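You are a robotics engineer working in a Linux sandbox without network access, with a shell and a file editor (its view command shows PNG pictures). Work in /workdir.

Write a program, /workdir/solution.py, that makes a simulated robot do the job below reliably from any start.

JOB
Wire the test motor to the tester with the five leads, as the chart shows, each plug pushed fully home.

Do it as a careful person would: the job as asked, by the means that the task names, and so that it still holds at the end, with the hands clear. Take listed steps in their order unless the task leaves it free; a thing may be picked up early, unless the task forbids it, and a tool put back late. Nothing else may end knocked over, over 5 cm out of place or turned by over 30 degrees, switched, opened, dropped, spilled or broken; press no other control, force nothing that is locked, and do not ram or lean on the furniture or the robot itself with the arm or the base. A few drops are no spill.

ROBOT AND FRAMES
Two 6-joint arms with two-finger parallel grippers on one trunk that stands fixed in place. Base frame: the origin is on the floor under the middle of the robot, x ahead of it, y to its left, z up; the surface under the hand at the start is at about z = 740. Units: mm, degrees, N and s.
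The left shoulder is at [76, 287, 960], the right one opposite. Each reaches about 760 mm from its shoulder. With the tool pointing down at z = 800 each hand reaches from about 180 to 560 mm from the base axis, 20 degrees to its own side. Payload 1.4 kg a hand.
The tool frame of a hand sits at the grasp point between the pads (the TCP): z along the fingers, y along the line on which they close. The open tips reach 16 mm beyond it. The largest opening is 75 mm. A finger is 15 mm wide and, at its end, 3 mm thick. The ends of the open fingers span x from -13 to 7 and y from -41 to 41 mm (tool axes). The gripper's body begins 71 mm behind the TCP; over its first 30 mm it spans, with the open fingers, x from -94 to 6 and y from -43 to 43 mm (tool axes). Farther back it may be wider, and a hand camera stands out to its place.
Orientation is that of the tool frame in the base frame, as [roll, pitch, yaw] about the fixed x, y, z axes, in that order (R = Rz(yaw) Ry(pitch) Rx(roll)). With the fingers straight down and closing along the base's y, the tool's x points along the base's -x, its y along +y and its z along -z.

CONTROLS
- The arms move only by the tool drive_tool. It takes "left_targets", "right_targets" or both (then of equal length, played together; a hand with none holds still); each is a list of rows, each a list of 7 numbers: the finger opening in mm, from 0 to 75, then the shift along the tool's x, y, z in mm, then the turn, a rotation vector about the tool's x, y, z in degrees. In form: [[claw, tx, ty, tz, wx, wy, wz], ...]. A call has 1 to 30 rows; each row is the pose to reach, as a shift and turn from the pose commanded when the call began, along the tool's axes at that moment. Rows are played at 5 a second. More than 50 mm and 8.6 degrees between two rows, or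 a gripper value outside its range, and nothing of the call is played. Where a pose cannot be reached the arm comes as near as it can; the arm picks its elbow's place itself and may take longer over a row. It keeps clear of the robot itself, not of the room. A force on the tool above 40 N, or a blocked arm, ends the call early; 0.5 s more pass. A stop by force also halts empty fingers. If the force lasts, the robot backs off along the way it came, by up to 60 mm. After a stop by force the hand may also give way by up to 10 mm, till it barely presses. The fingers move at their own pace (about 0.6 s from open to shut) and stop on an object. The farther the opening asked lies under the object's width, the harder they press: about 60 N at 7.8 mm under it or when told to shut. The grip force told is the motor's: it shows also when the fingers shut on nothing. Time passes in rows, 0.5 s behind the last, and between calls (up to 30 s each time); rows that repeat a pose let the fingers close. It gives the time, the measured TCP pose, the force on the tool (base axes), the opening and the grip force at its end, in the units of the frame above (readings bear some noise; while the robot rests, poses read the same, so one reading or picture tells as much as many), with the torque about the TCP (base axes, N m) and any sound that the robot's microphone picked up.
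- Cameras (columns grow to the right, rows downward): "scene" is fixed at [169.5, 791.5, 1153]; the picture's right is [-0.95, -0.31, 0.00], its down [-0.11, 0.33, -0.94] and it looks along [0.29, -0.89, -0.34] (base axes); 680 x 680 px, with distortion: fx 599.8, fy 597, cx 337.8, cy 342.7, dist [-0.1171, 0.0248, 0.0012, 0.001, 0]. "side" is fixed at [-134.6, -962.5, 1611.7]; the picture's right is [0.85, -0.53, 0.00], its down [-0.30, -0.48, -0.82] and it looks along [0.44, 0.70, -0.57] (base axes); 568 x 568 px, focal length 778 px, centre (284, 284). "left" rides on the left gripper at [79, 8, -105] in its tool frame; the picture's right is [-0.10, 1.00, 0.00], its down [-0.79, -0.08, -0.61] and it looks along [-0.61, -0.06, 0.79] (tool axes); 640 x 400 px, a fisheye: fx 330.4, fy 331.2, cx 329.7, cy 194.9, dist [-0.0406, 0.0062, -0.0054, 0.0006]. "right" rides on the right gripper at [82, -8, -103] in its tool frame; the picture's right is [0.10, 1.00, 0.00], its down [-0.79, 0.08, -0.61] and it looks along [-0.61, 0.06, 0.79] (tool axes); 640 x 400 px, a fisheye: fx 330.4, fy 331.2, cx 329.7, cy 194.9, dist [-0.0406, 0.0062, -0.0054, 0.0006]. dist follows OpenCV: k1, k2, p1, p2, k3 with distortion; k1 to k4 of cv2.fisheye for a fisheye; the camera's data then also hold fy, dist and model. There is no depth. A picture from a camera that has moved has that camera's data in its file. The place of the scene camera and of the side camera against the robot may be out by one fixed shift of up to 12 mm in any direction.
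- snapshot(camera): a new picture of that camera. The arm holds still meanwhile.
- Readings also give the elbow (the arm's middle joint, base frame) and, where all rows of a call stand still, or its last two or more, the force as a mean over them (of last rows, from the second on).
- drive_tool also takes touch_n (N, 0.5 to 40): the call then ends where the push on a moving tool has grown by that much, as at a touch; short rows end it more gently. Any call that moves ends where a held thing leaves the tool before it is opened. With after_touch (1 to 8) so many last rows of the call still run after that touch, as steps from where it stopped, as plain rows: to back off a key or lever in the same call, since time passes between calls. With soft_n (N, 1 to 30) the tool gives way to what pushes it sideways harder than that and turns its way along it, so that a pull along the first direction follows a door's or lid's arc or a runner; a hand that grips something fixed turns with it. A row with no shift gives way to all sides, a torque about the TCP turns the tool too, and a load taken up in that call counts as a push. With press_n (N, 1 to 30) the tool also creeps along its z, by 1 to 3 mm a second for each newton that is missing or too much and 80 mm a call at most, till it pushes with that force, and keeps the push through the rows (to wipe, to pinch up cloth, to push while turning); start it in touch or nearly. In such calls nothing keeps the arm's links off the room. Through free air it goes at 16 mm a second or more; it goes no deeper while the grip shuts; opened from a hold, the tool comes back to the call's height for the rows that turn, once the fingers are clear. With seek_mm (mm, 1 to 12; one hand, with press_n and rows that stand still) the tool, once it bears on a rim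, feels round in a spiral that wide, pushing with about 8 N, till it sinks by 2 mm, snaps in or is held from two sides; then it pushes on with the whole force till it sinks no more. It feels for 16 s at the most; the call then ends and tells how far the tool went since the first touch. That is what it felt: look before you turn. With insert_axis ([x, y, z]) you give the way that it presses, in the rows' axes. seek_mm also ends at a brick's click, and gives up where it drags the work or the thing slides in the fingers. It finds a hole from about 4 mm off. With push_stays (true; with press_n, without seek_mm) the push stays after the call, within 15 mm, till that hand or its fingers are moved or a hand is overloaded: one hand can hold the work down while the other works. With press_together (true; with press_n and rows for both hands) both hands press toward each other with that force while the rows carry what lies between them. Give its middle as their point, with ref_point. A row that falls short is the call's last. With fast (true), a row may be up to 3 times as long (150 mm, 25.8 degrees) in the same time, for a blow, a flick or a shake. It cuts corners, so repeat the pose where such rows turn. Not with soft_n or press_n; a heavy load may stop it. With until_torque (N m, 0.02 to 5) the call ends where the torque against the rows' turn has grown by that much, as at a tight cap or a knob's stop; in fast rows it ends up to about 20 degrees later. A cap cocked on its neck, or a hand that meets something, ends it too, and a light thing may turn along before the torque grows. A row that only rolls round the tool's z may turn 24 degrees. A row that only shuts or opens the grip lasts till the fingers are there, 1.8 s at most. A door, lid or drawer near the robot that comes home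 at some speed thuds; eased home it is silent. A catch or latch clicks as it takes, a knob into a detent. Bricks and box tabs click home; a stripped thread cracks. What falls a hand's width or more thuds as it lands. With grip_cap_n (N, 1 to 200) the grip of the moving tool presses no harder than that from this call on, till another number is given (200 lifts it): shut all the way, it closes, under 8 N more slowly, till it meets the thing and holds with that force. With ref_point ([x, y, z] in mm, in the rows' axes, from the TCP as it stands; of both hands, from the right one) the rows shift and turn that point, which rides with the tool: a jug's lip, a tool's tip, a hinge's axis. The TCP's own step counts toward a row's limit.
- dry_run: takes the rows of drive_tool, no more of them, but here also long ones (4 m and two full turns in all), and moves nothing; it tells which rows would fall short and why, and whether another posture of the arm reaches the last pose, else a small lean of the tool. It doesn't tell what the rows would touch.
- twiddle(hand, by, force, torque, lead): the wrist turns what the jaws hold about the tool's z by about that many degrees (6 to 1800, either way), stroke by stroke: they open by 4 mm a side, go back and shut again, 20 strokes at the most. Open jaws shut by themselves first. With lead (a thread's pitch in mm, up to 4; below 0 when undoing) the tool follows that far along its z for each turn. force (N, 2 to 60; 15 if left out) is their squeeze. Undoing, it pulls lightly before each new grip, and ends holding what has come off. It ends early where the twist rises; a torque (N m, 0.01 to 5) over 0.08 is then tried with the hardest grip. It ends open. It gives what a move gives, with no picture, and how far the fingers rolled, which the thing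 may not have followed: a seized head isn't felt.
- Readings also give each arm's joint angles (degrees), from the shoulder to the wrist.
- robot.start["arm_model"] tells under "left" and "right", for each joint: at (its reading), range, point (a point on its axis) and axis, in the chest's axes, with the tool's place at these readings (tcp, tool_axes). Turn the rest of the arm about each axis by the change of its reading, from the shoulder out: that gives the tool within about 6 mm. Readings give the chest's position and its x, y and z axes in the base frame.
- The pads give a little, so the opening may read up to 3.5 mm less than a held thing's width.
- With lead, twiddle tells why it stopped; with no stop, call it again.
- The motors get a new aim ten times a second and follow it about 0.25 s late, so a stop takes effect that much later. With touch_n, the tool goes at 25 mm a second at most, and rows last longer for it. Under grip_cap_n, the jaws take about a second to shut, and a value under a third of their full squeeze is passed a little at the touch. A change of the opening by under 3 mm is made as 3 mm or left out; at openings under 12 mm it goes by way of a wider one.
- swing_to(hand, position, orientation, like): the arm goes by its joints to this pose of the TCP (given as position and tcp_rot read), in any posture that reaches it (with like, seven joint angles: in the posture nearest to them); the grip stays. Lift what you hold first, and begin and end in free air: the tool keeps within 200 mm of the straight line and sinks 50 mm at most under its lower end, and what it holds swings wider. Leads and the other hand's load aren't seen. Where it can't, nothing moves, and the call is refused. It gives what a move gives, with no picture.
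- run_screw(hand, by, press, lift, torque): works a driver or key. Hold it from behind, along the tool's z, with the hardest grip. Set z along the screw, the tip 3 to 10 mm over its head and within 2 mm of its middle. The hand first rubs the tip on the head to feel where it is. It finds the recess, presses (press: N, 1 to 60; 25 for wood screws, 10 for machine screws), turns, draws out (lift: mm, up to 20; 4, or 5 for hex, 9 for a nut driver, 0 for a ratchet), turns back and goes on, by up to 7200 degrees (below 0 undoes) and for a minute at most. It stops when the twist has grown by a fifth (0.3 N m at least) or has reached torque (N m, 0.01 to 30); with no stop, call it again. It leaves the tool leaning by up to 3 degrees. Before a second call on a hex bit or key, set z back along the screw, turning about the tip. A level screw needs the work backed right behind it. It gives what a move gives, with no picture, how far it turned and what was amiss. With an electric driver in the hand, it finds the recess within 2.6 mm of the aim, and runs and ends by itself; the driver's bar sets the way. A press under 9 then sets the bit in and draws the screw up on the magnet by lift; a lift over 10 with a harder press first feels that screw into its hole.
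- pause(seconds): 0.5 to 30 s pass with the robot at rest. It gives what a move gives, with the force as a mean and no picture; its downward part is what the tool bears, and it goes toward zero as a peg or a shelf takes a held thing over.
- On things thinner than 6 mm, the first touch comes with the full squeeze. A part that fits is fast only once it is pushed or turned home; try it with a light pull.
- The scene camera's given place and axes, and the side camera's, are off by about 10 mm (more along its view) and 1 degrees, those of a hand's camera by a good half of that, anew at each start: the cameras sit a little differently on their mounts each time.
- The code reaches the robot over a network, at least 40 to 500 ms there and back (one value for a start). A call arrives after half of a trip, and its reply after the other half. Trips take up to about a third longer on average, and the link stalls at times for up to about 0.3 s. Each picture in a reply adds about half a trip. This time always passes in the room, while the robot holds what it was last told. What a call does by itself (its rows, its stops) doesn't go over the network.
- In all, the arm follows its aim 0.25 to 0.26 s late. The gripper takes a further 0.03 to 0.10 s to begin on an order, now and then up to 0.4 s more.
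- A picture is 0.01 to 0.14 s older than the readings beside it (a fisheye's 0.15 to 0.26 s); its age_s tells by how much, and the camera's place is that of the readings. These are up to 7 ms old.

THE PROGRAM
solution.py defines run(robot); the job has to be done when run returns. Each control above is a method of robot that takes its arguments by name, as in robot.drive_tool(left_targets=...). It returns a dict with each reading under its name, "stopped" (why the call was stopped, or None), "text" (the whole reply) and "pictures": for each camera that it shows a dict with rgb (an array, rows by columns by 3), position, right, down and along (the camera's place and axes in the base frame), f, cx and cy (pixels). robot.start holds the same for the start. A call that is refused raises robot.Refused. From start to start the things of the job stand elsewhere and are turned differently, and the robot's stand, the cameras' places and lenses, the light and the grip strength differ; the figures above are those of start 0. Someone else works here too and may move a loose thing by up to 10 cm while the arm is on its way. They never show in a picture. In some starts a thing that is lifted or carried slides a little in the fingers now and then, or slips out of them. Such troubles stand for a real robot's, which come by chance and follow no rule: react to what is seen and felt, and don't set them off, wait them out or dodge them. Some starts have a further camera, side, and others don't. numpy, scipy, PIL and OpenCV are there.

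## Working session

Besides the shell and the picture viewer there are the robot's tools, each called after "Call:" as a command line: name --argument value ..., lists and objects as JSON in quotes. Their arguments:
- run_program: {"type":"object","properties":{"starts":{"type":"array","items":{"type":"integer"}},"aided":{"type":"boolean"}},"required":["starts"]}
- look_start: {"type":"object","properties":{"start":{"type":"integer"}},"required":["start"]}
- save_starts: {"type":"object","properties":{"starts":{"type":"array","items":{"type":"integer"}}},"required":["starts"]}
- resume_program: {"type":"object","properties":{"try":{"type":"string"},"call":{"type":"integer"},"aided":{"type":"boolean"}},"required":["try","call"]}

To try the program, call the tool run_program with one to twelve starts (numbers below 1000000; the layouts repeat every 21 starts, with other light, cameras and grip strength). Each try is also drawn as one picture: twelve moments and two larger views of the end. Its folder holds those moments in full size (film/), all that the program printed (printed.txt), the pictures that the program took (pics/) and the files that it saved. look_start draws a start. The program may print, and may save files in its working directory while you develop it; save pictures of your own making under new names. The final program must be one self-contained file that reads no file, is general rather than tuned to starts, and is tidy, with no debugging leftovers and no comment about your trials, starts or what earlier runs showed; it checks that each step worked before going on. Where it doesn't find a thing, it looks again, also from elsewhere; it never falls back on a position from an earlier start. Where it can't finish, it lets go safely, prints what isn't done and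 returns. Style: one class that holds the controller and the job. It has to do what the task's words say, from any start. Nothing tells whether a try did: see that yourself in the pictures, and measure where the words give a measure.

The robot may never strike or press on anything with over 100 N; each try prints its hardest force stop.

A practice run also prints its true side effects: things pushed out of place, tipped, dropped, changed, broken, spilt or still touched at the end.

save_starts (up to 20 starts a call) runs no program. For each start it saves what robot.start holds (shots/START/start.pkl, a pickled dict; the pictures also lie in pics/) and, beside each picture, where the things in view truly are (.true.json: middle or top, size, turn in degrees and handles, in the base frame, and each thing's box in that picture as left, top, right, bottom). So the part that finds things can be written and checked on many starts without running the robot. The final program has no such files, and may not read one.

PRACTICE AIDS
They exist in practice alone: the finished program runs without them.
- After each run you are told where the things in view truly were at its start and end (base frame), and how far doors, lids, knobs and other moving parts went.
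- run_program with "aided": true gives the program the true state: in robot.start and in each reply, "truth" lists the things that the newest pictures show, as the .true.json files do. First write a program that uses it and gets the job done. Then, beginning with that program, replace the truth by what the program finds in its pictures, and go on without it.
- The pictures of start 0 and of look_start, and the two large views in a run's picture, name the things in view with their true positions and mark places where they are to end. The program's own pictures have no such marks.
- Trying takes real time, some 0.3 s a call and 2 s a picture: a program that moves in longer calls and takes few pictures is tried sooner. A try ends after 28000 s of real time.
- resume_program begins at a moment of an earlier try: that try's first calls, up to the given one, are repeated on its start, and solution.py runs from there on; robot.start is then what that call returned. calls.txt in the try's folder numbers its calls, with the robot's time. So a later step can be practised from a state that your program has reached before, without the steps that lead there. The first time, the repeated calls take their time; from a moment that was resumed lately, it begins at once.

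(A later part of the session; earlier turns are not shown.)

```bash
cd /workdir/dev; cat p_plan.py; cat p_chart.py; cat dbg.py exp.py build.sh
```

```text
    # ------------------------------------------------------------------ planning

    def hull(self, gap):
        """Points on the hand, in tool axes, and the room that each of them needs."""
        edges = [((6.5, 3, 16), (-4.5, 3, 16), -2), ((-13, 3, 9), (-94, 16, -58), -1), ((-17, 4, 5.5), (-90, 15, -54.5), -1),
                 ((6.5, 6, -2), (6.5, 8, -13), 0), ((6.5, 12, -24), (6.5, 25, -55), 3), ((6.5, 25, -55), (-70, 20, -58), 0)]
        edges = [(np.add(a, [0, gap / 2, 0]), np.add(b, [0, gap / 2, 0]), room) for a, b, room in edges]
        edges += [((6, 43, -71), (-80, 43, -71), 6), ((-94, 43, -71), (-94, 0, -71), 0), ((6, 43, -101), (-94, 43, -101), 6),
                  ((6, 43, -71), (6, 0, -71), 6), ((-44, 0, -120), (-44, 0, -220), 42), ((20, 8, -108), (55, 8, -108), 14),
                  ((79, 8, -105), (79, 0, -105), 22)]
        rows = np.vstack([np.linspace([*a, room], [*b, room], int(np.linalg.norm(np.subtract(a, b)) / 14) + 2)
                          for a, b, room in edges])
        rows = np.vstack([rows, rows * [1, -1, 1, 1]])
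        return rows[:, :3], rows[:, 3]

    def front(self):
        return min((pose[1][0] for pose in self.panels.values()), default=np.inf)

    def panel_boxes(self):
        return [(pose, low, high) for panel, pose in self.panels.items() for low, high in self.BOXES[panel]]

    def obstacles(self):
        """Boxes that the hands keep out of, as (pose, low corner, high corner)."""
        stand = [((np.eye(3), np.zeros(3)), (-300, -600, low), (self.stand_edge + more, 600, 857))
                 for low, more in ((782, -8), (810, 3))]
        plugs = [((self.panels[key[0]][0], self.socket(*key)), (-48, -8, -45), (0, 8, 8)) for key in self.filled]
        return stand + self.panel_boxes() + plugs

    @staticmethod
    def distance(points, boxes):
        """From each point to the nearest box; negative inside one."""
        beyond = np.array([np.maximum(low - (points - p) @ R, (points - p) @ R - high) for (R, p), low, high in boxes])
        return (np.linalg.norm(np.maximum(beyond, 0), axis=-1) + np.minimum(beyond.max(axis=-1), 0)).min(axis=0)

    def clearance(self, poses, gap, held=None):
        """For each tool pose, the room left beyond what the hand and a held plug need."""
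        points, room = self.hull(gap)
        if held:
            points = np.vstack([points, held[1] + np.outer([-15, 0, 15, 27], held[0][:, 0])])
            room = np.r_[room, 7, 7, 7, 6]
        world = np.array([points @ R.T + p for R, p in poses])
        height = np.where(points[:, 2] < -20, world[..., 2] - self.TABLE, np.inf)
        return (np.minimum(height, self.distance(world, self.obstacles())) - room).min(axis=1)

    def levelled(self, plug):
        """A plug's pose if it lay flat on the bench."""
        return self.frame(self.heading(plug)), plug[1] - self.HALF * abs(plug[0][2, 0]) * self.UP

    def grasp(self, swivel, tilt, roll=0, slide=0, along=0):
        """A way to take a plug: the hand's turns, and the fingers' place across and along the plug."""
        endwise, skew = 70 < abs(swivel) < 110, np.radians(abs((swivel + 90) % 180 - 90))
        gap = 44 if endwise else 2 * self.RADIUS / np.cos(skew) + 13 * np.tan(skew) + 10
        awkward = 7 + 18 * np.cos(skew) + 0.2 * max(0, tilt - 10) if endwise else 0.6 * (gap - 23)
        return SimpleNamespace(swivel=swivel, tilt=tilt, roll=roll, slide=slide, along=along, endwise=endwise, gap=gap,
                               cost=awkward + 0.5 * abs(roll) + abs(slide) + 0.05 * abs(tilt - 15))

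    def grasp_pose(self, plug, grasp):
        """Tool pose that has a lying plug between the pads, with the fingertips on the bench or, endwise, on pin and sleeve."""
        tilt, plug = grasp.tilt + self.slope(plug) * np.cos(np.radians(grasp.swivel)), self.levelled(plug)
        R = self.tool(self.heading(plug) + grasp.swivel, tilt, grasp.roll)
        corner = min(([x, y, 16] for x in (6.5, -4.5) for y in (9.5, -9.5)), key=R[2].dot)
        if grasp.endwise:
            return R, plug[1] + plug[0] @ [1, 0, 3] - R @ [corner[0], 0, 16]
        pad = np.array([1, grasp.slide, (R[2] @ corner + self.RADIUS - R[2, 0] - R[2, 1] * grasp.slide) / R[2, 2]])
        return R, plug[1] + grasp.along * plug[0][:, 0] - R @ pad

    def hover(self, pose, gap):
        """The pose above a grasp, set off from the panels or the stand if they are close."""
        options = [(pose[0], pose[1] + [aside, 0, self.HOVER]) for aside in (0, -22, 25)]
        return options[np.argmax(np.minimum(self.clearance(options, gap), 14))]

    def crowding(self, colour, pose, gap):
        """How much of the other leads lies where the fingers come down."""
        R, p = pose
        others = np.vstack([points for name, points in self.clutter.items() if name != colour])
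        tip = p + R @ [1, 0, 13]
        offsets = (others - tip) @ self.frame(self.heading((R[:, [1, 0, 2]], p)))
        ahead, height = offsets[:, 1], others[:, 2] - self.TABLE - 3
        return np.sum((np.abs(offsets[:, 0]) < gap / 2 + 5) & (np.abs(ahead) < 9 + height))

    def grasps(self, colour, plug, direct):
        """Ways to take a plug, best first; a direct one holds it ready for its socket."""
        if direct:
            choices = itertools.product((0, 12, -12, 24, -24), [self.TILT], [0], [0], [self.BEHIND])
        else:
            swivels = [flip + skew for flip in (0, 180) for skew in (0, 25, -25, 50, -50)]
            tilts = self.TILT, 15, -10, -25
            choices = [*itertools.product(swivels, tilts, (0, 12, -12, 24, -24), (0, 5, -5), [0]),
                       *itertools.product(swivels, tilts, [0], [0], (8, -8)),
                       *itertools.product((90, -90, 75, -75, 105, -105), (46, 30, 10, -20, -27, -33), [0], [0], [0])]
        options = list(itertools.starmap(self.grasp, choices))
        for grasp in options:
            pose = self.grasp_pose(plug, grasp)
            grasp.room = self.clearance([pose, self.raised(pose, 17)], grasp.gap).min()
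            grasp.cost += (0.2 * abs(grasp.along) * (not direct) + 1.5 * max(0, 8 - grasp.room)
                           + 0.4 * self.crowding(colour, pose, grasp.gap) + self.bad_luck(pose))
        return sorted((grasp for grasp in options if grasp.room > 0), key=lambda grasp: grasp.cost)

    def bad_luck(self, pose):
        """What it costs that grasps like this one have failed."""
        return sum(7 * np.exp(-np.sum((self.twist(pose, failed) / [15, 15, 15, 30, 30, 30]) ** 2)) for failed in self.missed)

    def raised(self, pose, height):
        return pose[0], pose[1] + height * self.UP

    def margin(self, hand, *poses):
        """Degrees left to the nearest joint limit over some true poses."""
        least = 90.0
        for pose in poses:
            least = min(least, self.solve(hand, pose)[1])
            if least < 0:
                break
        return least

    def ready(self):
        """A plug's pose in the tool frame after a direct grasp."""
        F = self.tool(0, self.TILT).T
        return F, self.FINGERTIP + F @ [10.5, 0, 5.5]

    def at_socket(self, key, held, offset, pitch=0.0, yaw=0.0):
        """Tool pose that puts a held plug's tip at an offset from a socket's mouth."""
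        R = self.panels[key[0]][0]
        axes = R @ self.frame(yaw, pitch)
        tip = self.socket(*key) + R @ np.asarray(offset, float)
        return self.compose((axes, tip - (self.HALF + self.PIN) * axes[:, 0]), self.inverse(held))

    def socket_margin(self, hand, key):
        return self.margin(hand, *(self.at_socket(key, self.ready(), (depth, 0, 0)) for depth in (25, -25)))

    def grasp_margin(self, hand, plug, grasp):
        pose = self.grasp_pose(plug, grasp)
        return self.margin(hand, pose, self.hover(pose, grasp.gap))

    def direct_plan(self, colour, plug, key):
        """The hand and grasp that can take a plug straight to a socket, or None."""
        plans, grasps = [], self.grasps(colour, plug, True)
        for hand in self.HANDS:
            spare = self.socket_margin(hand, key)
            for grasp in grasps if spare > 14 else []:
                margin = self.grasp_margin(hand, plug, grasp)
                if margin > 4:
                    cost = grasp.cost + 0.5 * max(0, 30 - spare) + 0.5 * max(0, 10 - margin) + 2 * self.setbacks[hand, key]
                    plans.append(SimpleNamespace(hand=hand, grasp=grasp, spot=None, cost=cost))
                    break
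        return min(plans, key=lambda plan: plan.cost, default=None)

    def in_front(self, plug, key):
        """Whether a lead that hangs from a socket would come down on a plug."""
        depth, aside, _ = (self.socket(*key) - plug[1]) @ self.panels[key[0]][0]
        return depth < 165 and abs(aside) < 42

    def free_spots(self, job):
        """Poses on the bench from which a job's plug could be taken straight to its socket, nearest first."""
        colour, plug, key = job.colour, job.plug, job.key
        spots, clutter = [], np.vstack([points[:, :2] for name, points in self.clutter.items() if name != colour])
        inward = -np.sign(plug[1][1] - np.mean([pose[1][1] for pose in self.panels.values()]))
        sockets = [other for keys in self.chart.values() for other in keys if other != key]
        for x, dy, turn in itertools.product(np.arange(self.front() - 70, 245, -20), (0, 30, -30, 60, -60, 100, -100, -140),
                                             (0, 30, 60, 90)):
            yaw = self.heading(plug) * (1 - turn / max(abs(self.heading(plug)), turn + 1))
            spot = self.frame(yaw), np.array([x, plug[1][1] + inward * dy, self.LYING_Z])
            if x > self.front() - self.BRINK and all(np.linalg.norm(spot[1] - other[1]) > 50 for other in job.others):
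                axis = spot[1][:2] + np.outer([-15, 0, 15], spot[0][:2, 0])
                room = np.linalg.norm(clutter[:, None] - axis, axis=2).min(initial=30)
                covered = sum(self.in_front(spot, other) * (16 if other in job.rivals else 4) for other in sockets)
                effort = 0.1 * np.linalg.norm(spot[1] - plug[1]) + 0.05 * max(0, -dy) + 0.1 * turn
                spots.append((effort + max(0, 22 - room) + covered, spot))
        spots.sort(key=lambda spot: spot[0])
        rated = []
        for _, spot in spots:
            plan = self.direct_plan(colour, spot, key)
            if plan and plan.cost < 7 + 2 * self.setbacks[plan.hand, key]:
                yield spot
            elif plan:
                rated.append((plan.cost, spot))
        yield from (spot for cost, spot in sorted(rated, key=lambda entry: entry[0]) if cost < 16)

    def shift_plan(self, job):
        """The hand, grasp and free spot for laying a plug where it can be taken directly, or None."""
        takes = ((hand, grasp) for grasp in self.grasps(job.colour, job.plug, False) for hand in self.HANDS
                 if self.grasp_margin(hand, job.plug, grasp) > 6)
        takes = list(itertools.islice(takes, 16))
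        spots = list(itertools.islice(self.free_spots(job), 8 if takes else 0))
        for (hand, grasp), spot in itertools.product(takes, spots):
            if self.clearance([self.grasp_pose(spot, grasp)], grasp.gap)[0] > 5 and self.grasp_margin(hand, spot, grasp) > 3:
                return SimpleNamespace(hand=hand, grasp=grasp, spot=spot, cost=grasp.cost)
        return None

    # ------------------------------------------------------------------ labels and chart

    def copy_labels(self, view, panel):
        """Keep a flat picture of each label that the view shows whole as a landmark, and its lettering."""
        clear = self.clear_view(view)
        for index in range(5):
            key = panel, index, "label"
            pixels = self.project(view, self.face((self.panels[panel][0], self.mark(key)), self.LABEL_WIDTH[panel], 10, 2))
            if self.sample(clear, pixels).mean() > 0.85:
                flat = self.sample(view.grey, pixels)
                self.labels.setdefault(key, (flat - flat.min()) / np.ptp(flat))
                self.wording[panel, index].append(self.lettering(np.exp(flat) * (1 if panel == "tester" else -1)))

    def lettering(self, ink):
        """A word that stands out brightly from its ground, freed of light and shade and stretched to a standard size."""
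        ink = cv2.morphologyEx(np.float32(ink), cv2.MORPH_TOPHAT, np.ones((15, 15)))
        ink = ink / np.maximum(cv2.blur(cv2.dilate(ink, np.ones((21, 21))), (11, 1)), 0.4 * ink.max() + 1e-6)
        left, top, width, height, _ = cv2.connectedComponentsWithStats(np.uint8(ink > 0.45))[2][1:].T
        letters = (top > 0) & (top + height < len(ink)) & (height > 0.2 * len(ink))
        if not letters.any():
            return np.zeros((32, 104), np.float32)
        spans = [(start[letters].min() - 0.5, (start + size)[letters].max() - 0.5) for start, size in ((left, width), (top, height))]
        grid = np.meshgrid(*(low + (high - low) * (np.arange(-6, size + 6) + 0.5) / size for (low, high), size in zip(spans, (92, 20))))
        return cv2.GaussianBlur(self.sample(ink, np.stack(grid, axis=-1)), (0, 0), 0.8)

    @staticmethod
    def resemblance(word, label):
        """How alike two words are where they differ most, so that a single letter tells them apart."""
        return min(cv2.matchTemplate(word[2:-2, x - 2:x + 14], label[3:-3, x:x + 12], cv2.TM_CCOEFF_NORMED).max()
                   for x in range(4, 89, 6))

    def chart_words(self, views):
        """The words at both ends of each colour's bar on the chart, per panel; none if the bars do not show."""
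        middle = np.mean([p for _, p in self.panels.values()], axis=0) + [220, 0, 250]
        grid = self.face((np.eye(3), middle), 400, 220, 1)
        flat = np.full(grid.shape, 255, np.float32)
        for view in views[::-1]:
            pixels = self.project(view, grid)
            clear = self.sample(cv2.erode(self.past_hand(view), np.ones((9, 9))), pixels) > 0.99
            flat[clear] = self.sample(view.rgb, pixels)[clear]
        flat = flat / cv2.blur(cv2.dilate(flat, np.ones((31, 31))), (21, 21)) * 255
        bars = []
        for colour in self.COLOURS:
            stats = cv2.connectedComponentsWithStats(self.mask(flat, colour).astype(np.uint8))[2][1:]
            bars.append([box[:4] for box in stats if 90 < box[2] < 260 and 0.06 < box[3] / box[2] < 0.25])
        if not all(bars):
            return {}
        usual = np.median([box for found in bars for box in found], axis=0)
        words = {panel: [] for panel in self.PANELS}
        for found in bars:
            left, top, width, height = min(found, key=lambda box: np.abs(box - usual)[[0, 2]].sum())
            if abs(left - usual[0]) + abs(width - usual[2]) > 0.15 * width:
                return {}
            for panel, span in zip(self.PANELS, ((-0.73, -0.03), (1.03, 1.35))):
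                grid = np.meshgrid(left + width * np.arange(*span, 0.006), top + height / 2 + width * np.arange(-0.19, 0.13, 0.006))
                words[panel].append(self.lettering(-self.sample(flat, np.stack(grid, axis=-1), 255).mean(axis=2)))
        return words

    def chart_matches(self, views):
        """Per panel whose words are all legible on the chart: how well each colour's word matches each socket's label."""
        for panel, words in self.chart_words(views).items():
            match = np.array([[max(self.resemblance(word, label) for label in self.wording[panel, index]) for index in range(5)]
                              for word in words])
            if match[linear_sum_assignment(-match)].min() > 0.55:
                yield panel, match

    @staticmethod
    def paired(match):
        """The best socket for each colour, and by how much that beats any swap of two of them."""
        order = linear_sum_assignment(-match)[1]
        loss = match[range(5), order][:, None] - match[:, order]
        return order.tolist(), (loss + loss.T)[np.triu_indices(5, 1)].min()


import pickle, time, copy, glob
np.set_printoptions(precision=1, suppress=True, linewidth=170)
A = np.array
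class Spy:
    def __init__(s, robot):
        s.r = robot; s.start = robot.start; s.Refused = robot.Refused; s.n = 0; s.log = []; s.truth = robot.start.get('truth'); s.w = None; s.ck = {}
    def __getattr__(s, name):
        def call(**k):
            if s.w is not None: aim = copy.deepcopy(s.w.aim)
            r = getattr(s.r, name)(**k); s.n += 1
            if 'truth' in r and r['truth']: s.truth = r['truth']
            s.log.append((s.n, name, k, {a: b for a, b in r.items() if a != 'pictures'}, aim if s.w is not None else None))
            return r
        return call
    def mark(s, tag, quiet=False, **extra):
        d = {k: v for k, v in s.w.__dict__.items() if k not in ('robot',) and not callable(v)}
        d['state'] = {k: v for k, v in d['state'].items() if k != 'pictures'}
        s.ck[s.n] = pickle.dumps((d, extra)); quiet or print('MARK', s.n, tag)
    def restore(s, run, n):
        d, extra = pickle.loads(pickle.load(open('/workdir/runs/%s/ck.pkl' % run, 'rb'))[n])
        w = Wiring.__new__(Wiring); w.__dict__.update(d); w.robot = s; s.w = w; s.n = n
        return w, extra
    def plug(s, colour, near):
        if not s.truth: return None
        T = s.truth['things'] if isinstance(s.truth, dict) else s.truth
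        ts = [t for t in T if t['name'] == colour + ' plug']
        if not ts: return None
        t = min(ts, key=lambda t: np.linalg.norm(np.array(t['centre']) - near))
        return t['centre'], t['tilt']
    def save(s):
        pickle.dump(s.start, open('start.pkl', 'wb')); pickle.dump(s.log, open('log.pkl', 'wb')); pickle.dump(s.ck, open('ck.pkl', 'wb'))
def st(w, h, tag=''):
    r = w.state; R, p = w.reading(h)
    print(' #%d %s %s t=%.0f read' % (w.robot.n, tag, h[0], r['time_s']), p, 'aim-read', w.aim[h][1] - p, 'F', r.get(h + '_mean force', r[h + '_wrist_force']), 'gap', r[h + '_finger_gap'], (r['stopped'] or '')[:60], r.get('sound') or '')
def ang(R):
    a = R[:, 0]; return np.degrees([np.arctan2(a[1], a[0]), np.arcsin(a[2])])
LOG=[]
def _note(self,*a,only=True):
    if not only: return
    r=self.robot if hasattr(self,'robot') else None
    if not isinstance(r,Spy): return
    if a[0]=='MARK': r.mark('',hand=a[1],quiet=True)
    f=lambda x: '%.1f'%x if isinstance(x,float) else str({k:(round(float(v),1)) for k,v in x.items()}) if isinstance(x,dict) else str(x)
    import re
    LOG.append(re.sub(r' +',' ',re.sub(r"np.float64|array|'[a-z]+': |stopped in |; the commanded.*|\(the readings.*|[',]",'','#%d '%r.n+' '.join(f(x) for x in a))))
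    open('notes.txt','a').write(LOG[-1]+'\n')
def _describe(self,colour,plug):
    t=self.robot.plug(colour,plug[1]) if isinstance(getattr(self,'robot',None),Spy) else None
    c=plug[1]+2*plug[0][:,0]; a=ang(plug[0])
    return '(%.0f %.0f %.0f y%.0f p%.1f)'%(*c,*a)+(' T(%.0f %.0f %.0f t%d)'%(*t[0],t[1]) if t else '')
def _dheld(self,held):
    F=self.tool(0,self.TILT).T; return '%s %s'%(F.T@(held[1]-self.FINGERTIP),ang(F.T@held[0]))
Wiring.note=_note; Wiring.describe=_describe; Wiring.describe_held=_dheld
def run(robot):
    robot=Spy(robot); w=Wiring(robot); robot.w=w
    try:
        w.survey()
        w.study_chart()
        print('undone',w.wire(),dict(w.failures))
    except Unfinished as e: print(e)
    finally:
        print(len(w.filled),'filled'); robot.save()
#!/bin/bash
cd /workdir/dev
cat core.py p_chart.py p_plan.py p_job.py dbg.py > full.py
cat full.py ${1:-exp.py} > ../solution.py
python3 -c "import full"
```

```bash
cd /workdir/dev; sed -n 1,290p p_job.py
```

```text
    # ------------------------------------------------------------------ survey

    def within_reach(self, hand, pose):
        """The pose, drawn towards the shoulder as far as the arm needs."""
        towards = self.unit(np.array([76, 287 if hand == "left" else -287, pose[1][2]]) - pose[1])
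        nearer = ((pose[0], pose[1] + step * towards) for step in range(0, 161, 20))
        return next((pose for pose in nearer if self.margin(hand, pose) > 6), None)

    def visit(self, hand, pose, gap):
        """Take a hand to a viewpoint, or as near as it gets, and return its picture."""
        self.opening[hand], pose = gap, self.within_reach(hand, pose)
        if pose:
            self.travel(hand, pose)
        return self.look(hand)

    def viewpoint(self, hand, offset, yaw, tilt):
        """A pose before the tester for the left hand, or its mirror image before the motor for the right."""
        panel, side = ("tester", 1) if hand == "left" else ("motor", -1)
        return self.tool(side * yaw, tilt), self.panels[panel][1] + np.multiply(offset, [1, side, 1])

    def find_panels(self):
        """Find both rows of sockets roughly; returns the pictures that showed them."""
        shown = []
        for x, y in ((300, 0), (300, 110), (300, -110), (370, 0), (260, 50)):
            places = {"left": (x, y + 130, 925.0), "right": (x, y - 190, 925.0)}
            order = self.HANDS if y >= 0 else self.HANDS[::-1]
            views = {hand: self.visit(hand, (self.tool(0, 45), np.array(places[hand])), 0) for hand in order}
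            for panel, hand in zip(self.PANELS * 2, self.HANDS + self.HANDS[::-1]):
                pose = panel not in self.panels and self.find_panel(views[hand], panel)
                if pose:
                    self.panels[panel] = pose
                    self.sight(views[hand], [panel], 20, 3)
            shown += views.values()
            if len(self.panels) == 2:
                return shown
        raise Unfinished("the sockets of the tester and the motor were not found")

    def sight_across(self, view, panel):
        """Find the rings of the panel that the other arm has measured; the arms may still disagree on its depth."""
        R, p = self.panels[panel]
        for depth in (0, 12, -12, 24, -24, 36, -36):
            self.panels[panel] = R, p + [depth, 0, 0]
            self.sight(view, [panel], 24, 5)
            if (panel, 0) in view.marks:
                break
        self.panels[panel] = R, p

    def survey(self):
        """Calibrate hands and arms, find the panels and copy their labels."""
        for hand in self.HANDS:
            view = self.view(hand, self.robot.start["pictures"][hand])
            self.balance(view)
            self.calibrate_mount(view)
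        views = self.find_panels()
        for offset, yaw, tilt, reach in (((-75, 0, 110), 0, 30, 30), ((-140, 0, 160), 0, 20, 18),
                                         ((-120, 130, 70), -35, 38, 18), ((-50, 0, 62), 0, 50, 14)):
            for hand, panel in zip(self.HANDS, self.PANELS):
                views.append(self.visit(hand, self.viewpoint(hand, offset, yaw, tilt), 75))
                self.sight(views[-1], [panel], reach, 3)
            self.calibrate_arms(views)
        for view in views:
            self.sight_across(view, self.PANELS[view.hand == "left"])
        self.calibrate_arms(views)
        for view in views:
            self.sight(view, self.PANELS, 8, 3)
        self.calibrate_arms(views)
        for view in views[::-1]:
            panel = self.PANELS[self.HANDS.index(view.hand)]
            if sum(key[0] == panel for key in view.marks) >= 3:
                self.copy_labels(view, panel)
        self.note("survey", [len(v.marks) for v in views], ["%.1f" % np.abs(self.mark_misses(v)).max(initial=0) for v in views],
                  *[(p[1][:2], round(self.heading(p), 1)) for p in self.panels.values()], self.stand_edge)
        if len(self.labels) < 10:
            raise Unfinished("the sockets could not be measured")

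    def study_chart(self):
        """Read the chart till no doubt is left, with the fingers open and shut so that they hide none of it."""
        evidence = {panel: np.zeros((5, 5)) for panel in self.PANELS}
        for (offset, yaw, tilt), hand in itertools.product(self.CHART_VIEWS, self.HANDS):
            views = [self.visit(hand, self.viewpoint(hand, offset, yaw, tilt), 75)]
            self.grip(hand, 0)
            for panel, match in self.chart_matches(views + [self.look(hand)]):
                evidence[panel] += match
            orders, margins = zip(*map(self.paired, evidence.values()))
            self.note("chart", orders, np.round(margins, 2).tolist())
            if min(margins) > 0.25:
                break
        if min(margins) < 0.05:
            raise Unfinished("the chart could not be read")
        self.chart = {colour: tuple(zip(self.PANELS, pair)) for colour, pair in zip(self.COLOURS, zip(*orders))}

    # ------------------------------------------------------------------ finding and taking plugs

    def vacant(self, colour):
        return [key for key in self.chart[colour] if key not in self.filled]

    def loose_plugs(self, view, colour):
        """Plugs of a colour that a picture shows lying on the bench, as (quality, pose); a clear one rates about 2.5."""
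        plugs, seated = [], [self.socket(*key) - [15, 0, 0] for key in self.filled if self.filled[key] == colour]
        for likeness, plug in self.lying_plugs(view, colour):
            score, plug = self.search_plug(view, colour, plug, range(-4, 5), range(-2, 3), [0], yaws=range(-8, 9, 4))
            plug, found = self.fit_plug(view, colour, plug, (2, 1, 1, 1, 4))
            level = self.on_level(view, self.project(view, plug[1]), self.SOCKET_Z)
            doubts = sum(name == colour and np.linalg.norm(plug[1] - place) < 25 for name, place in self.phantoms)
            quality = likeness + score + found - 0.25 * doubts - (np.linalg.norm(plug[1] - self.camera(view)[1]) - 350) / 800
            room = self.distance(plug[1] + np.outer([-15, 15], plug[0][:, 0]), self.panel_boxes()).min()
            if quality > 1.5 and room > -4 and all(np.linalg.norm(level - seat) > 22 for seat in seated):
                plugs.append((quality, self.facing(view, colour, plug)))
        return plugs

    def facing(self, view, colour, plug):
        """The plug's pose, turned round if the cable shows at its front."""
        return (plug[0] @ self.frame(180), plug[1]) if self.cable_lead(view, colour, plug) < -10 else plug

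    def lead_points(self, view, colour):
        """Where a picture shows a lead: on the bench, or arching down to it from a socket."""
        pixels = np.argwhere(self.mask(view.rgb, colour))[:, ::-1]
        points = self.on_level(view, pixels, self.TABLE + 3)
        for height, key in itertools.product(range(10, 46, 7), (key for key in self.filled if self.filled[key] == colour)):
            higher = self.on_level(view, pixels, self.TABLE + height)
            hanging = np.linalg.norm((higher - self.socket(*key))[:, :2], axis=1) < 170 - 2.3 * height
            points[hanging] = higher[hanging]
        return points[np.linalg.norm(points - self.camera(view)[1], axis=1) < 440]

    def scan(self, first):
        """Look over the bench till all loose plugs are accounted for; returns them as (colour, pose, quality)."""
        found = {colour: self.sightings.get(colour, []) for colour in self.chart if self.vacant(colour)}
        clutter = {colour: [] for colour in self.COLOURS}
        for offset, tilt, gap in self.OVERVIEWS:
            for hand in sorted(self.HANDS, key=lambda hand: hand != first):
                view = self.mended(self.visit(hand, self.viewpoint(hand, offset, 0, tilt), gap))
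                for colour, plugs in found.items():
                    merged = []
                    for quality, plug in sorted(plugs + self.loose_plugs(view, colour), key=lambda entry: -entry[0]):
                        if all(np.linalg.norm(plug[1] - other[1]) > 45 for _, other in merged):
                            merged.append((quality, plug))
                    found[colour] = merged[:len(self.vacant(colour))]
                for colour, points in clutter.items():
                    points.append(self.lead_points(view, colour))
            if sum(quality > self.SURE for plugs in found.values() for quality, _ in plugs) >= 10 - len(self.filled):
                break
        self.clutter = {colour: np.unique(np.round(np.vstack(points) / 4), axis=0) * 4 for colour, points in clutter.items()}
        bodies = np.array([[along, across, -self.RADIUS + 3] for along in np.linspace(-22, 15, 20) for across in np.linspace(-6, 6, 7)])
        for colour, plugs in found.items():
            self.clutter[colour] = np.vstack([self.clutter[colour], *(bodies @ R.T + p for quality, (R, p) in plugs if quality > 1.9)])
        self.note("scan", len(points), *["%s %.2f %s" % (c, q, self.describe(c, p)) for c, plugs in found.items() for q, p in plugs])
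        self.sightings = {colour: [(min(quality, self.SURE + 0.05), plug) for quality, plug in plugs if quality > 1.9]
                          for colour, plugs in found.items()}
        return [(colour, plug, quality) for colour, plugs in found.items() for quality, plug in plugs]

    def park(self, hand):
        pose = self.tool(0, 10), np.array([260, 480 if hand == "left" else -480, 960.0])
        for _ in range(3):
            if np.linalg.norm(self.pose(hand)[1] - pose[1]) > 30:
                self.travel(hand, pose)

    def spot_plug(self, hand, job):
        """Measure a job's plug from close by; None if it is not there. Its cable may hold one end of it up."""
        view, colour, expected = self.mended(self.look(hand)), job.colour, self.levelled(job.plug)
        score, level = self.search_plug(view, colour, expected, np.arange(-27, 28, 1.5), range(-16, 17), [0], yaws=range(-20, 21, 5))
        options = []
        for pitch in (0, 6, -6, -12) if self.failures[job.key] % 3 < 2 else (0,):
            gain, plug = self.search_plug(view, colour, (level[0], level[1] + abs(pitch) / 4 * self.UP), range(-15, 16), (-1, 0, 1),
                                          [0], [pitch], (-3, 0, 3))
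            options.append((gain - 0.005 * abs(pitch), pitch, plug))
        score, pitch, plug = max(options, key=lambda option: option[0])
        plug, found = self.fit_plug(view, colour, plug, (5, 3, 3, 2 if pitch else 1, 4), (3, 3, 2, 2))
        self.note("spot %.2f %.2f %.0f" % (score, found, self.cable_lead(view, colour, plug)), self.describe(colour, plug), pitch)
        if score < 0.42 or found < 0.35:
            self.phantoms.append((colour, expected[1]))
            return None
        plug = self.facing(view, colour, plug)
        R = self.frame(self.heading(plug), self.slope(plug) - 1.5 if pitch else 0)
        middle = self.on_level(view, self.project(view, plug[1]), self.LYING_Z + self.HALF * abs(R[2, 0]))
        return R, middle + self.misjudged[hand, job.key] * self.unit(R[:, 0] * [1, 1, 0])

    def approach(self, hand, pose):
        """Bring the hand to a pose closely enough for the fingers to pass on both sides of a plug; tells whether nothing stopped it."""
        goal = pose
        for _ in range(3):
            if not self.ease(hand, goal):
                return False
            miss = self.twist(self.pose(hand), pose)
            if abs(miss[:3] @ pose[0][:, 1]) < 1.7 and np.linalg.norm(miss[:2]) < 4:
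                break
            goal = self.shifted(goal, 0.5 * miss)
        return True

    def touch_down(self, hand, pose):
        """Lower the hand till the bench bears it; tells how far above the pose that is."""
        for height in np.arange(4.5, -13, -3):
            self.ease(hand, self.raised(pose, height), 5)
            if self.state[hand + "_wrist_force"][2] > 2.5:
                break
        self.note("down", height, self.twist(pose, self.pose(hand)), self.state[hand + "_wrist_force"])
        return self.pose(hand)[1][2] - pose[1][2]

    def take(self, hand, plug, grasp):
        """From above a plug just spotted, close the fingers on it and lift it; returns its pose in the tool frame, or None.

        The height at which the fingers meet the bench tells how far along the line of sight the plug lies."""
        ray = plug[1] - self.compose(self.pose(hand), self.mount[hand])[1]
        held, pose = None, self.grasp_pose(plug, grasp)
        for height, leeway in ((17, 2.5), (8, 3.5), (8, np.inf)):
            sunk = self.touch_down(hand, pose) - self.TOUCH if self.approach(hand, self.raised(pose, height)) else np.inf
            if sunk > 8:
                break
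            if not grasp.endwise:
                plug = plug[0], plug[1] + ray * sunk / ray[2]
                pose = self.grasp_pose(plug, grasp)
            if grasp.endwise or abs((self.pose(hand)[1] - pose[1]) @ plug[0][:, 0]) < leeway:
                self.grip(hand, 2 * self.HALF - 6 if grasp.endwise else self.SHUT)
                held = self.compose(self.inverse(self.pose(hand)), plug)
                self.note("gap", self.state[hand + "_finger_gap"], self.describe_held(self.straightened(held)))
                break
            self.ease(hand, self.raised(self.pose(hand), 7))
        if held and not self.holding(hand, grasp.endwise):
            self.grip(hand, grasp.gap)
            held = None
        self.ease(hand, self.hover(pose, grasp.gap))
        return held

    def straightened(self, held):
        """A plug's pose in the tool frame once the pads have centred it."""
        axis = self.unit(held[0][:, 0] * [1, 0, 1])
        return np.c_[axis, [0, 1, 0], np.cross(axis, [0, 1, 0])], held[1] * [1, 0, 1]

    def follow_plug(self, view, task, refine=False):
        """Measure the plug in the fingers anew if it has slid; tells whether it still sits well enough for its socket."""
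        colour, plug = task.colour, self.compose(view.tool, task.held)
        if refine:
            plug = self.search_plug(view, colour, plug, range(-7, 8), (-0.7, 0, 0.7), [0])[1]
            plug = self.fit_plug(view, colour, plug, (2.5, 0.7, 0.6, 0.6, 1.5))[0]
        stayed = self.search_plug(view, colour, plug, [0], (-0.4, 0, 0.4), (-0.4, 0, 0.4))[0]
        slid, other = self.search_plug(view, colour, plug, (-6, 0, 6), (-0.7, 0, 0.7), np.arange(-9, 9.1, 0.6), range(-2, 21, 2))
        if slid > stayed + 0.09 + 0.01 * self.failures[task.key]:
            plug = self.fit_plug(view, colour, other, (3, 0.7, 1.5, 2, 1.5))[0]
        task.held = self.compose(self.inverse(view.tool), plug)
        self.note("held %.2f %.2f" % (stayed, slid), self.describe_held(task.held), only=refine or slid > stayed + 0.07)
        R, p = self.compose(self.inverse(self.ready()), task.held)
        room = self.clearance([self.at_socket(task.key, task.held, (self.PIN, 0, 0))], 12)[0]
        return self.holding(task.hand) and slid > 0.33 and abs(self.turned(R)[1]) < 5.5 and p[2] > -4.3 and room > -1

    def holding(self, hand, endwise=False):
        width = 2 * (self.HALF if endwise else self.RADIUS)
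        return width - 3 < self.state[hand + "_finger_gap"] < width + 12 * endwise

    def lay_down(self, hand, held, spot, grasp):
        pose = self.grasp_pose(spot, grasp)
        self.travel(hand, self.hover(pose, grasp.gap), held)
        self.ease(hand, self.raised(pose, 6), 6)
        self.touch_down(hand, pose)
        self.opening[hand] = max(grasp.gap, 26)
        self.ease(hand, self.raised(self.pose(hand), 3))
        self.ease(hand, self.hover(pose, grasp.gap))

    # ------------------------------------------------------------------ plugging in

    def new_task(self, hand, colour, key, held):
        """A plug on its way into a socket; bias is the hand's error as seen, lead what its commands have to add."""
        known = [place for place in self.biases if place[0] == hand]
        nearest = min(known, key=lambda place: np.linalg.norm(self.socket(*place[1]) - self.socket(*key)), default=None)
        bias = self.biases.get(nearest, np.zeros(6))
        return SimpleNamespace(hand=hand, colour=colour, key=key, held=held, bias=bias, lead=np.zeros(6))

    def tool_pose(self, task):
        return self.shifted(self.pose(task.hand), task.bias)

    def tip(self, task):
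        """The held plug's tip from its socket's mouth, in the panel's axes."""
        R, p = self.compose(self.tool_pose(task), task.held)
        return (p + (self.HALF + self.PIN) * R[:, 0] - self.socket(*task.key)) @ self.panels[task.key[0]][0]

    def sight_panel(self, task, reach):
        """Take a picture and let the panel's marks correct where the hand is thought to be."""
        view = self.look(task.hand)
        view.tool = self.tool_pose(task)
        if any(self.locate(view, task.key[0], wider, task.held) for wider in (reach, 20)):
            self.locate(view, task.key[0], 5, task.held)
            task.bias = self.biases[task.hand, task.key] = self.twist(self.pose(task.hand), view.tool)
        return view

    def sight_plug(self, task, reach):
        """Measure hand and plug before the socket; tells whether the plug still sits well enough in the fingers."""
        view = self.sight_panel(task, reach)
        self.note("sight", len(view.marks), task.key in view.marks, "tip", self.tip(task), "bias", task.bias,
                  self.describe(task.colour, self.compose(view.tool, task.held)))
        return self.follow_plug(view, task)
```

```bash
cd /workdir/dev; sed -n 290,570p p_job.py
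```

```text
    def aim_turns(self, task, offset):
        return self.turns_to(task.hand, self.shifted(self.at_socket(task.key, task.held, offset), task.lead - task.bias))

    def run_up(self, task, offset):
        """Come up to the socket from behind, each joint turning one way only, so that friction acts alike every time."""
        turns = self.aim_turns(task, offset)
        run = turns - self.aim_turns(task, offset - [15, 0, 0])
        drag, run = np.sign(run) * self.FRICTION, np.sign(run) * np.maximum(np.abs(run), 1)
        back = self.moved(task.hand, turns - run - drag)
        forth = [self.moved(task.hand, turns - run * share + drag) for share in (0.8, 0.6, 0.4, 0.2, 0, 0, 0)]
        self.drive(task.hand, self.line(self.aim[task.hand], back, 12) + [back] * 2 + forth)

    def press(self, task, side, stages, step, hold=1):
        """Push the plug through stages of (depth, force); the soft joints are commanded past by what the force bends them."""
        hand, rows = task.hand, [self.aim[task.hand]]
        drag = np.sign(self.aim_turns(task, [-3, *side]) - self.aim_turns(task, [-18, *side])) * self.FRICTION
        for depth, force in stages:
            turns, push = self.aim_turns(task, [depth, *side]), force * self.panels[task.key[0]][0][:, 0]
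            (R, _), jacobian = self.chain(hand, self.joints(hand) + turns)
            lever = R @ (task.held[1] + (self.HALF + self.PIN) * task.held[0][:, 0])
            torques = np.degrees(jacobian[:3]).T @ push + jacobian[3:].T @ np.cross(lever, push)
            rows += self.line(rows[-1], self.moved(hand, turns + drag + torques / self.STIFFNESS), step)
        self.drive(hand, rows[1:] + rows[-1:] * hold)
        self.note("press", stages[-1], "tip", self.tip(task), "SNAP" * self.snapped)
        return self.tip(task)

    def relax(self, hand):
        """Take the load off the arm, leaving the hand where it is."""
        if np.linalg.norm(self.aim[hand][1] - self.reading(hand)[1]) > 1:
            self.glide(hand, self.reading(hand), 30)

    def line_up(self, task, offset):
        """Bring the pin's tip to an offset from the socket by sight; tells whether the plug still sits well in the fingers."""
        for gain, leeway in zip((0.7, 0.6, 0.5, 0.4, 0.4, 0.4, 0.4), (1, 1, 1, 1.2, 1.4, 1.7, np.inf)):
            self.run_up(task, offset)
            if not self.sight_plug(task, 8):
                return False
            if np.linalg.norm((self.tip(task) - offset) / [4, 0.8, 1.1]) < leeway:
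                return True
            task.lead += gain * self.twist(self.tool_pose(task), self.at_socket(task.key, task.held, offset))

    def find_hole(self, task):
        """Line the pin up by sight and feel for the hole; tells whether the pin went in."""
        probes = list(self.PROBES)
        for _ in range(len(probes) + 1):
            offset = np.array([-3, *probes[0]]) + [0, 0, 0.7]
            if not self.line_up(task, offset):
                return False
            touch = self.press(task, offset[1:], ((3, 1), (6, 3.5)), 5.5)[0]
            depth = self.press(task, offset[1:], ((8, 5), (12, 8)), 8, 2)[0]
            if depth > 7 and depth - touch > 4.5 or self.snapped:
                return True
            self.relax(task.hand)
            if depth - touch < 2.5 and abs(touch - 0.5) > 3.5:
                # The pin met the panel at another depth than it was seen at: move the plug along the line of sight.
                ray = task.held[1] - self.mount[task.hand][1]
                task.held = task.held[0], task.held[1] - ray * (touch - 0.5) / (ray @ task.held[0][:, 0])
                self.note("held felt", self.describe_held(task.held))
            else:
                probes.append(probes.pop(0))
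        return False

    def push_home(self, task, forces):
        """One firm push along the line that the pin has taken."""
        tip = self.tip(task)
        self.press(task, tip[1:] + [0, 1], [(min(tip[0] + force / 4, 22), force) for force in forces], 45, 3)
        self.relax(task.hand)

    def seat_gap(self, view, colour, home):
        """How far a plug in a socket stands off its home, from where its colour ends: (gap, how well it shows)."""
        R = home[0]
        score, plug = self.search_plug(view, colour, home, np.arange(-16, 3.1, 0.5), (-0.7, 0, 0.7), [0])
        for droop in (9, 15):
            hanging = self.compose(home, (self.frame(0, droop), np.array([self.HALF, 0, 0]) - self.frame(0, droop)[:, 0] * 27))
            likeness = self.search_plug(view, colour, hanging, range(-4, 3), range(-4, 5), [0], yaws=(-8, 0, 8))[0]
            if likeness > score + 0.03:
                return self.HANGING, likeness
        eye, steps = R.T @ (self.camera(view)[1] - plug[1]), np.arange(-6, 6.01, 0.1)
        rim = [[(self.HALF + step, 6.3 * np.cos(angle), 6.3 * np.sin(angle)) for step in steps]
               for angle in np.arctan2(eye[2], eye[1]) + np.radians([-30, -15, 0, 15, 30])]
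        profile = self.sample(view.rgb, self.project(view, rim @ R.T + plug[1])).mean(axis=0) @ self.COLOURS[colour][3]
        end = steps[np.argmax(profile < (profile[:25].mean() + profile[-30:].mean()) / 2)]
        return (home[1] - plug[1]) @ R[:, 0] - end - 0.3, score

    def seated_plug(self, task):
        """Stand back from a socket and measure the gap between its plug and the panel; None if no plug is in it."""
        hand, R, mouth = task.hand, self.panels[task.key[0]][0], self.socket(*task.key)
        task.held, best = None, (None, 0.47)
        for tilt, back, above in ((20, 38, 45), (30, 30, 50), (self.TILT, 25, 45), (12, 55, 55)):
            tool = self.tool(self.heading((R, mouth)), tilt)
            pose = tool, mouth + R @ [-back, 0, above] - tool @ self.FINGERTIP
            if self.margin(hand, pose) < 5:
                continue
            if np.linalg.norm(self.pose(hand)[1] - pose[1]) > 75 or self.pose(hand)[1][2] > pose[1][2] - 25:
                self.travel(hand, pose)
            self.ease(hand, self.shifted(pose, -task.bias * [1, 1, 1, 0, 0, 0]), 14)
            view = self.sight_panel(task, 10)
            gap, score = self.seat_gap(view, task.colour, (R, mouth - self.HALF * R[:, 0]))
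            self.note("seat", task.key, task.colour, tilt, len(view.marks), "%.2f" % score, gap,
                      self.describe(task.colour, (R, mouth - (self.HALF + gap) * R[:, 0])))
            if len(view.marks) >= 3 and score > best[1] and gap > -2.5:
                best = gap, score
            if best[1] > 0.62 or len(view.marks) >= 3 and score < 0.25:
                break
        return best[0]

    def secure(self, task):
        """See that a socket's plug is fully home, and take hold again to push it there if it is not; tells whether it is."""
        for attempt in range(4):
            gap = self.seated_plug(task)
            if gap is None:
                self.filled.pop(task.key, None)
                return False
            self.filled[task.key] = task.colour
            if gap < 0.8 + 0.35 * attempt or attempt == 3:
                return gap < 1.9
            self.realign(task.hand)
            task.lead = np.zeros(6)
            for rise in (17, 17, np.interp(gap, (7, self.HANGING), (-1, -10))):
                pose = self.at_socket(task.key, self.ready(), (self.PIN - gap, 0, rise))
                self.ease(task.hand, self.shifted(pose, -task.bias), 6)
            self.grip(task.hand, self.SHUT)
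            if self.holding(task.hand):
                plug = self.compose(self.at_socket(task.key, self.ready(), (self.PIN - gap, 0, 0)), self.ready())
                task.held = self.straightened(self.compose(self.inverse(self.tool_pose(task)), plug))
                if gap > 10:
                    self.filled.pop(task.key)
                    self.withdraw(task)
                    R, p = self.compose((self.panels[task.key[0]][0], self.socket(*task.key)), (np.eye(3), (-90, 0, -38.5)))
                    self.lay_down(task.hand, task.held, (R, p), self.grasp(0, self.TILT, along=self.BEHIND))
                    return False
                self.push_home(task, (2, 4, 8, 12, 16, 20, 24, 24 + 2 * attempt))
            self.grip(task.hand, 26)

    def insert(self, task):
        """Carry a held plug to its socket and push it in; tells whether it went in."""
        self.travel(task.hand, self.at_socket(task.key, task.held, (-25, 0, 3)), task.held)
        self.realign(task.hand)
        self.snapped = False
        if self.sight_plug(task, 12) and self.find_hole(task):
            self.push_home(task, (12, 16, 20, 24))
            if self.snapped or self.tip(task)[0] > 7:
                return True
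        self.withdraw(task)
        return self.tip(task)[0] > 5

    def withdraw(self, task):
        R, p = self.pose(task.hand)
        self.ease(task.hand, (R, p - [28 + max(self.tip(task)[0], -28), 0, 0]))

    # ------------------------------------------------------------------ the job

    def other(self, hand):
        return self.HANDS[hand == "left"]

    def destination(self, colour, plug, plugs):
        """The socket for a plug: of a lead's two loose ends, the one on the tester's side goes to the tester."""
        keys = self.vacant(colour)
        sides = [other[1][1] for name, other, _ in plugs if name == colour and other is not plug]
        divide = sides[0] if sides else np.mean([self.socket(*key)[1] for key in keys])
        return max(keys, key=lambda key: np.sign(plug[1][1] - divide) * self.socket(*key)[1])

    def inside(self, plug):
        """Whether a plug lies within the span of the sockets."""
        return self.socket("motor", 4)[1] - 40 < plug[1][1] < self.socket("tester", 0)[1] + 40

    def urgency(self, job):
        """Sorting key: first the plugs that could slip under the stand, be covered by plugged leads, or fall off the bench."""
        x, depth = job.plug[1][0], self.front() - job.plug[1][0]
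        rank = 0 if x < self.stand_edge + 45 else 1 + job.blocked if self.inside(job.plug) else 3 if depth > self.BRINK else 4
        return job.quality < 1.9, self.failures[job.key] // 3, job.crowded, rank, depth if rank else x

    def jobs(self, plugs):
        """What is to be done with each loose plug, the most urgent first."""
        jobs = [SimpleNamespace(colour=colour, plug=plug, quality=quality, key=self.destination(colour, plug, plugs),
                                others=[other for _, other, seen in plugs if other is not plug and seen > 1.9])
                for colour, plug, quality in plugs]
        for job in jobs:
            job.blocked = any(self.in_front(other, job.key) for other in job.others)
            job.crowded = self.crowding(job.colour, self.grasp_pose(job.plug, self.grasp(0, self.TILT, along=self.BEHIND)), 23) > 30
            job.rivals = [other.key for other in jobs if other is not job and self.inside(other.plug)]
        return sorted((job for job in jobs if self.failures[job.key] < 12), key=self.urgency)

    def plan(self, job):
        """How to go on with a plug: straight to its socket if that can be done well, else to a better place on the bench."""
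        direct = self.direct_plan(job.colour, job.plug, job.key)
        in_the_way = job.blocked and any(self.in_front(job.plug, key) for key in job.rivals) and not self.shifted_ends[job.key]
        if direct and (direct.cost < 14 and not in_the_way or job.key in self.shifted_last):
            return direct
        shift = self.shift_plan(job)
        return shift if shift and (not direct or shift.cost < direct.cost - 5 + 12 * in_the_way) else direct

    def work_on(self, job):
        """Plug one end in, or else move it to where that can be done next; returns the hand that was used, or None."""
        hand, colour, key = None, job.colour, job.key
        self.sightings[colour] = [(self.SURE - 0.1, plug) for _, plug in self.sightings[colour] if plug is not job.plug]
        for _ in range(4):
            plan = self.plan(job)
            if not plan:
                break
            hand, grasp = plan.hand, plan.grasp
            self.note("PLAN", colour, key, hand, vars(grasp), plan.spot and (plan.spot[1], self.heading(plan.spot)), job.blocked)
            self.park(self.other(hand))
            self.opening[hand] = grasp.gap
            self.travel(hand, self.hover(self.grasp_pose(job.plug, grasp), grasp.gap))
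            self.realign(hand)
            plug = self.spot_plug(hand, job)
            if not plug:
                break
            pose, change, job.plug = self.grasp_pose(plug, grasp), self.twist(job.plug, plug), plug
            feasible = self.margin(hand, pose) > 1 and self.clearance([pose], grasp.gap)[0] > -4
            if not feasible or np.linalg.norm(change[:3]) > 18 or abs(change[5]) > 12:
                continue
            if self.carry(job, plan):
                return hand
            self.setbacks[hand, key] += 1
            self.missed.append(pose)
            break
        self.failures[key] += 1
        return hand

    def carry(self, job, plan):
        """Take the plug under the hand and bring it where the plan says; tells whether it got there."""
        hand, grasp = plan.hand, plan.grasp
        held = self.take(hand, job.plug, grasp)
        self.shifted_last.discard(job.key)
        if not held:
            return False
        if plan.spot:
            self.lay_down(hand, held, plan.spot, grasp)
            self.shifted_last.add(job.key)
            self.shifted_ends[job.key] += 1
            self.failures[job.key] += self.shifted_ends[job.key] > 4
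            return True
        task = self.new_task(hand, job.colour, job.key, self.straightened(held))
        if self.follow_plug(self.look(hand), task, True) and self.insert(task):
            self.relax(hand)
            self.grip(hand, 26)
            self.filled[job.key] = job.colour
            self.secure(task)
        elif self.state[hand + "_finger_gap"] > self.SHUT + 2:
            ahead = self.compose(self.inverse(self.straightened(held)), task.held)[1][0]
            self.misjudged[hand, job.key] = np.clip(0.7 * self.misjudged[hand, job.key] + 0.6 * (ahead - 1.5), -5, 5)
            self.lay_down(hand, held, job.plug, grasp)
        return job.key in self.filled

    def inspect(self):
        """Look at every socket, and push home any plug that has come loose; returns the sockets that are not done."""
        undone = []
        for key, colour in sorted(((key, colour) for colour, keys in self.chart.items() for key in keys),
                                  key=lambda entry: self.socket(*entry[0])[1]):
            hand = max(self.HANDS, key=lambda hand: self.socket_margin(hand, key))
            self.park(self.other(hand))
            self.opening[hand] = 26
            if not self.secure(self.new_task(hand, colour, key, None)):
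                undone.append(key)
        self.park(hand)
        return undone

    def wire(self, hand="left"):
        """Plug in one end after another; returns the sockets that are not done."""
        idle = 0
        for _ in range(60):
            used = None
            if len(self.filled) < 10:
                self.note("MARK", hand)
                used = next(filter(None, map(self.work_on, self.jobs(self.scan(hand)))), None)
                hand = used or hand
            if not used:
                self.note("MARK", hand)
                undone, idle, self.sightings = self.inspect(), idle + 1, {}
                if not undone or idle == 4:
                    return undone
        return self.inspect()
```

```bash
cd /workdir/dev; cat track.py; cat brief.sh; python3 track.py 031_start31 green | cut -c1-1500; W=150 ./brief.sh 031_start31 40 260 'PLAN|scan|seat|STOP' | head -60
```

```text
from off import *
# track.py RUN colour [from to]: true places of a lead's plugs and middle whenever they change
d=sorted(glob.glob('/workdir/runs/%s*'%sys.argv[1]))[-1]; log=pickle.load(open(d+'/log.pkl','rb'))
lo,hi=(int(sys.argv[3]),int(sys.argv[4])) if len(sys.argv)>4 else (0,1e9)
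known=[]; out=[]
for e in log:
    T=e[3].get('truth'); T=T['things'] if isinstance(T,dict) else T
    for t in T or []:
        if t['name'].startswith(sys.argv[2]) and 'shirt' not in t['name']:
            c=np.array(t['centre']); k=t['name'][-4:]
            if not any(k==a and np.linalg.norm(c-b)<15 for a,b in known[-4:]):
                known.append((k,c))
                if lo<=e[0]<=hi: out.append('#%d %s%s'%(e[0],k[0],c.astype(int)))
print(' '.join(out).replace('  ',' ')[:1800])
#!/bin/bash
# brief.sh RUN [from to [pattern]]
f=$(ls -d /workdir/runs/$1* | tail -1)/notes.txt
awk -v a=${2:-0} -v b=${3:-99999} '{n=substr($1,2)+0} n>=a&&n<=b' $f | grep -E "${4:-PLAN|RAKE|STOP|seat|travel|REFUS|survey}" | grep -v "${X:-the arm was blocked}" | sed 's/ (right hand)//; s/ (left hand)//; s/the force on the tool passed its limit/force/; s/\.0\b//g' | cut -c1-${W:-130}
#1 l[414 -94 743] #1 p[434 177 746] #1 p[ 389 -366 746] #55 l[392 -93 744] #55 p[413 180 747] #55 p[ 369 -365 747] #141 l[ 361 -137 762] #141 p[463 -72 763] #144 p[474 -92 760] #153 l[ 335 -146 759] #153 p[ 377 -364 747] #175 p[ 376 -364 772] #177 l[ 354 -162 768] #177 p[476 -99 759] #177 p[ 428 -328 791] #180 p[ 448 -329 785] #190 l[ 370 -164 767] #190 p[ 469 -326 785] #191 p[476 -99 759] #545 l[ 353 -186 760]
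#40 scan 6 brown 2.55 (412 -240 746 y-90 p0.1) T(431 -230 746 t90) brown 2.55 (434 291 746 y86 p-0.3) T(440 302 746 t90) red 2.72 (344 274 746 y84 p-0
#40 PLAN brown (motor 1) right {12 41 0 0 -8.7 0 26.1 9.9 14.3} None False
#74 scan 2 brown 2.55 (433 278 746 y93 p-0.1) T(441 288 747 t90) brown 2.54 (414 -249 746 y-56 p0) T(432 -243 747 t92) red 2.61 (344 274 746 y82 p-0.2
#74 PLAN brown (motor 1) right {0 41 0 0 -8.7 0 23 5.4 21.6} None False
#95 seat (motor 1) brown 20 9 0.73 -0.1 (454 -199 785 y-1 p0) T(469 -192 785 t90)
#99 scan 2 brown 2.55 (431 275 746 y83 p-0.1) T(439 285 747 t90) red 2.65 (344 274 746 y83 p-0.1) T(352 280 746 t90) red 2.41 (283 -267 746 y-95 p0) T
#99 PLAN yellow (motor 2) right {0 15 12 0 0 0 23 10.5 5} (([ 396. -413. 746.5]) (-85.312067580831)) False
#121 scan 2 brown 2.56 (431 275 746 y84 p-0.1) T(440 285 747 t90) red 2.63 (344 274 746 y83 p-0.1) T(352 280 746 t90) red 2.39 (282 -265 746 y-96 p0.1
#121 PLAN yellow (tester 4) right {0 41 0 0 -8.7 0 23 3.7 22} None False
#162 seat (tester 4) yellow 20 9 0.72 0 (456 -62 785 y-1 p0) T(469 -55 785 t90)
#166 scan 2 brown 2.49 (430 275 746 y83 p-0.2) T(439 285 747 t90) red 2.64 (344 273 746 y83 p-0.1) T(352 280 746 t90) red 2.42 (283 -268 746 y-98 p0.2
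#166 PLAN green (motor 4) right {0 41 0 0 -8.7 0 23 1.3 20.7} None False
#193 seat (motor 4) green 20 8 0.72 0.1 (451 -334 785 y-1 p0) T(469 -327 785 t90)
#213 scan 10 brown 2.58 (431 278 746 y85 p0.1) T(439 285 747 t90) red 2.72 (344 276 746 y83 p0) T(352 280 746 t90) red 2.60 (280 -267 747 y-98 p0) T(3
#213 PLAN green (tester 2) right {155 41 -12 -5 0 0 30.4 28.6 0.6} (([ 396. -109.7 746.5]) (-64.41709162585576)) False
#237 scan 10 brown 2.62 (431 278 746 y84 p-0) T(439 285 747 t90) red 2.74 (344 276 746 y84 p0.1) T(352 280 746 t90) red 2.59 (278 -275 747 y-98 p-0.2)
#237 PLAN green (tester 2) right {155 41 -12 -5 0 0 30.4 29.1 0.6} (([ 396. -110.2 746.5]) (-64.00539978844452)) False
```

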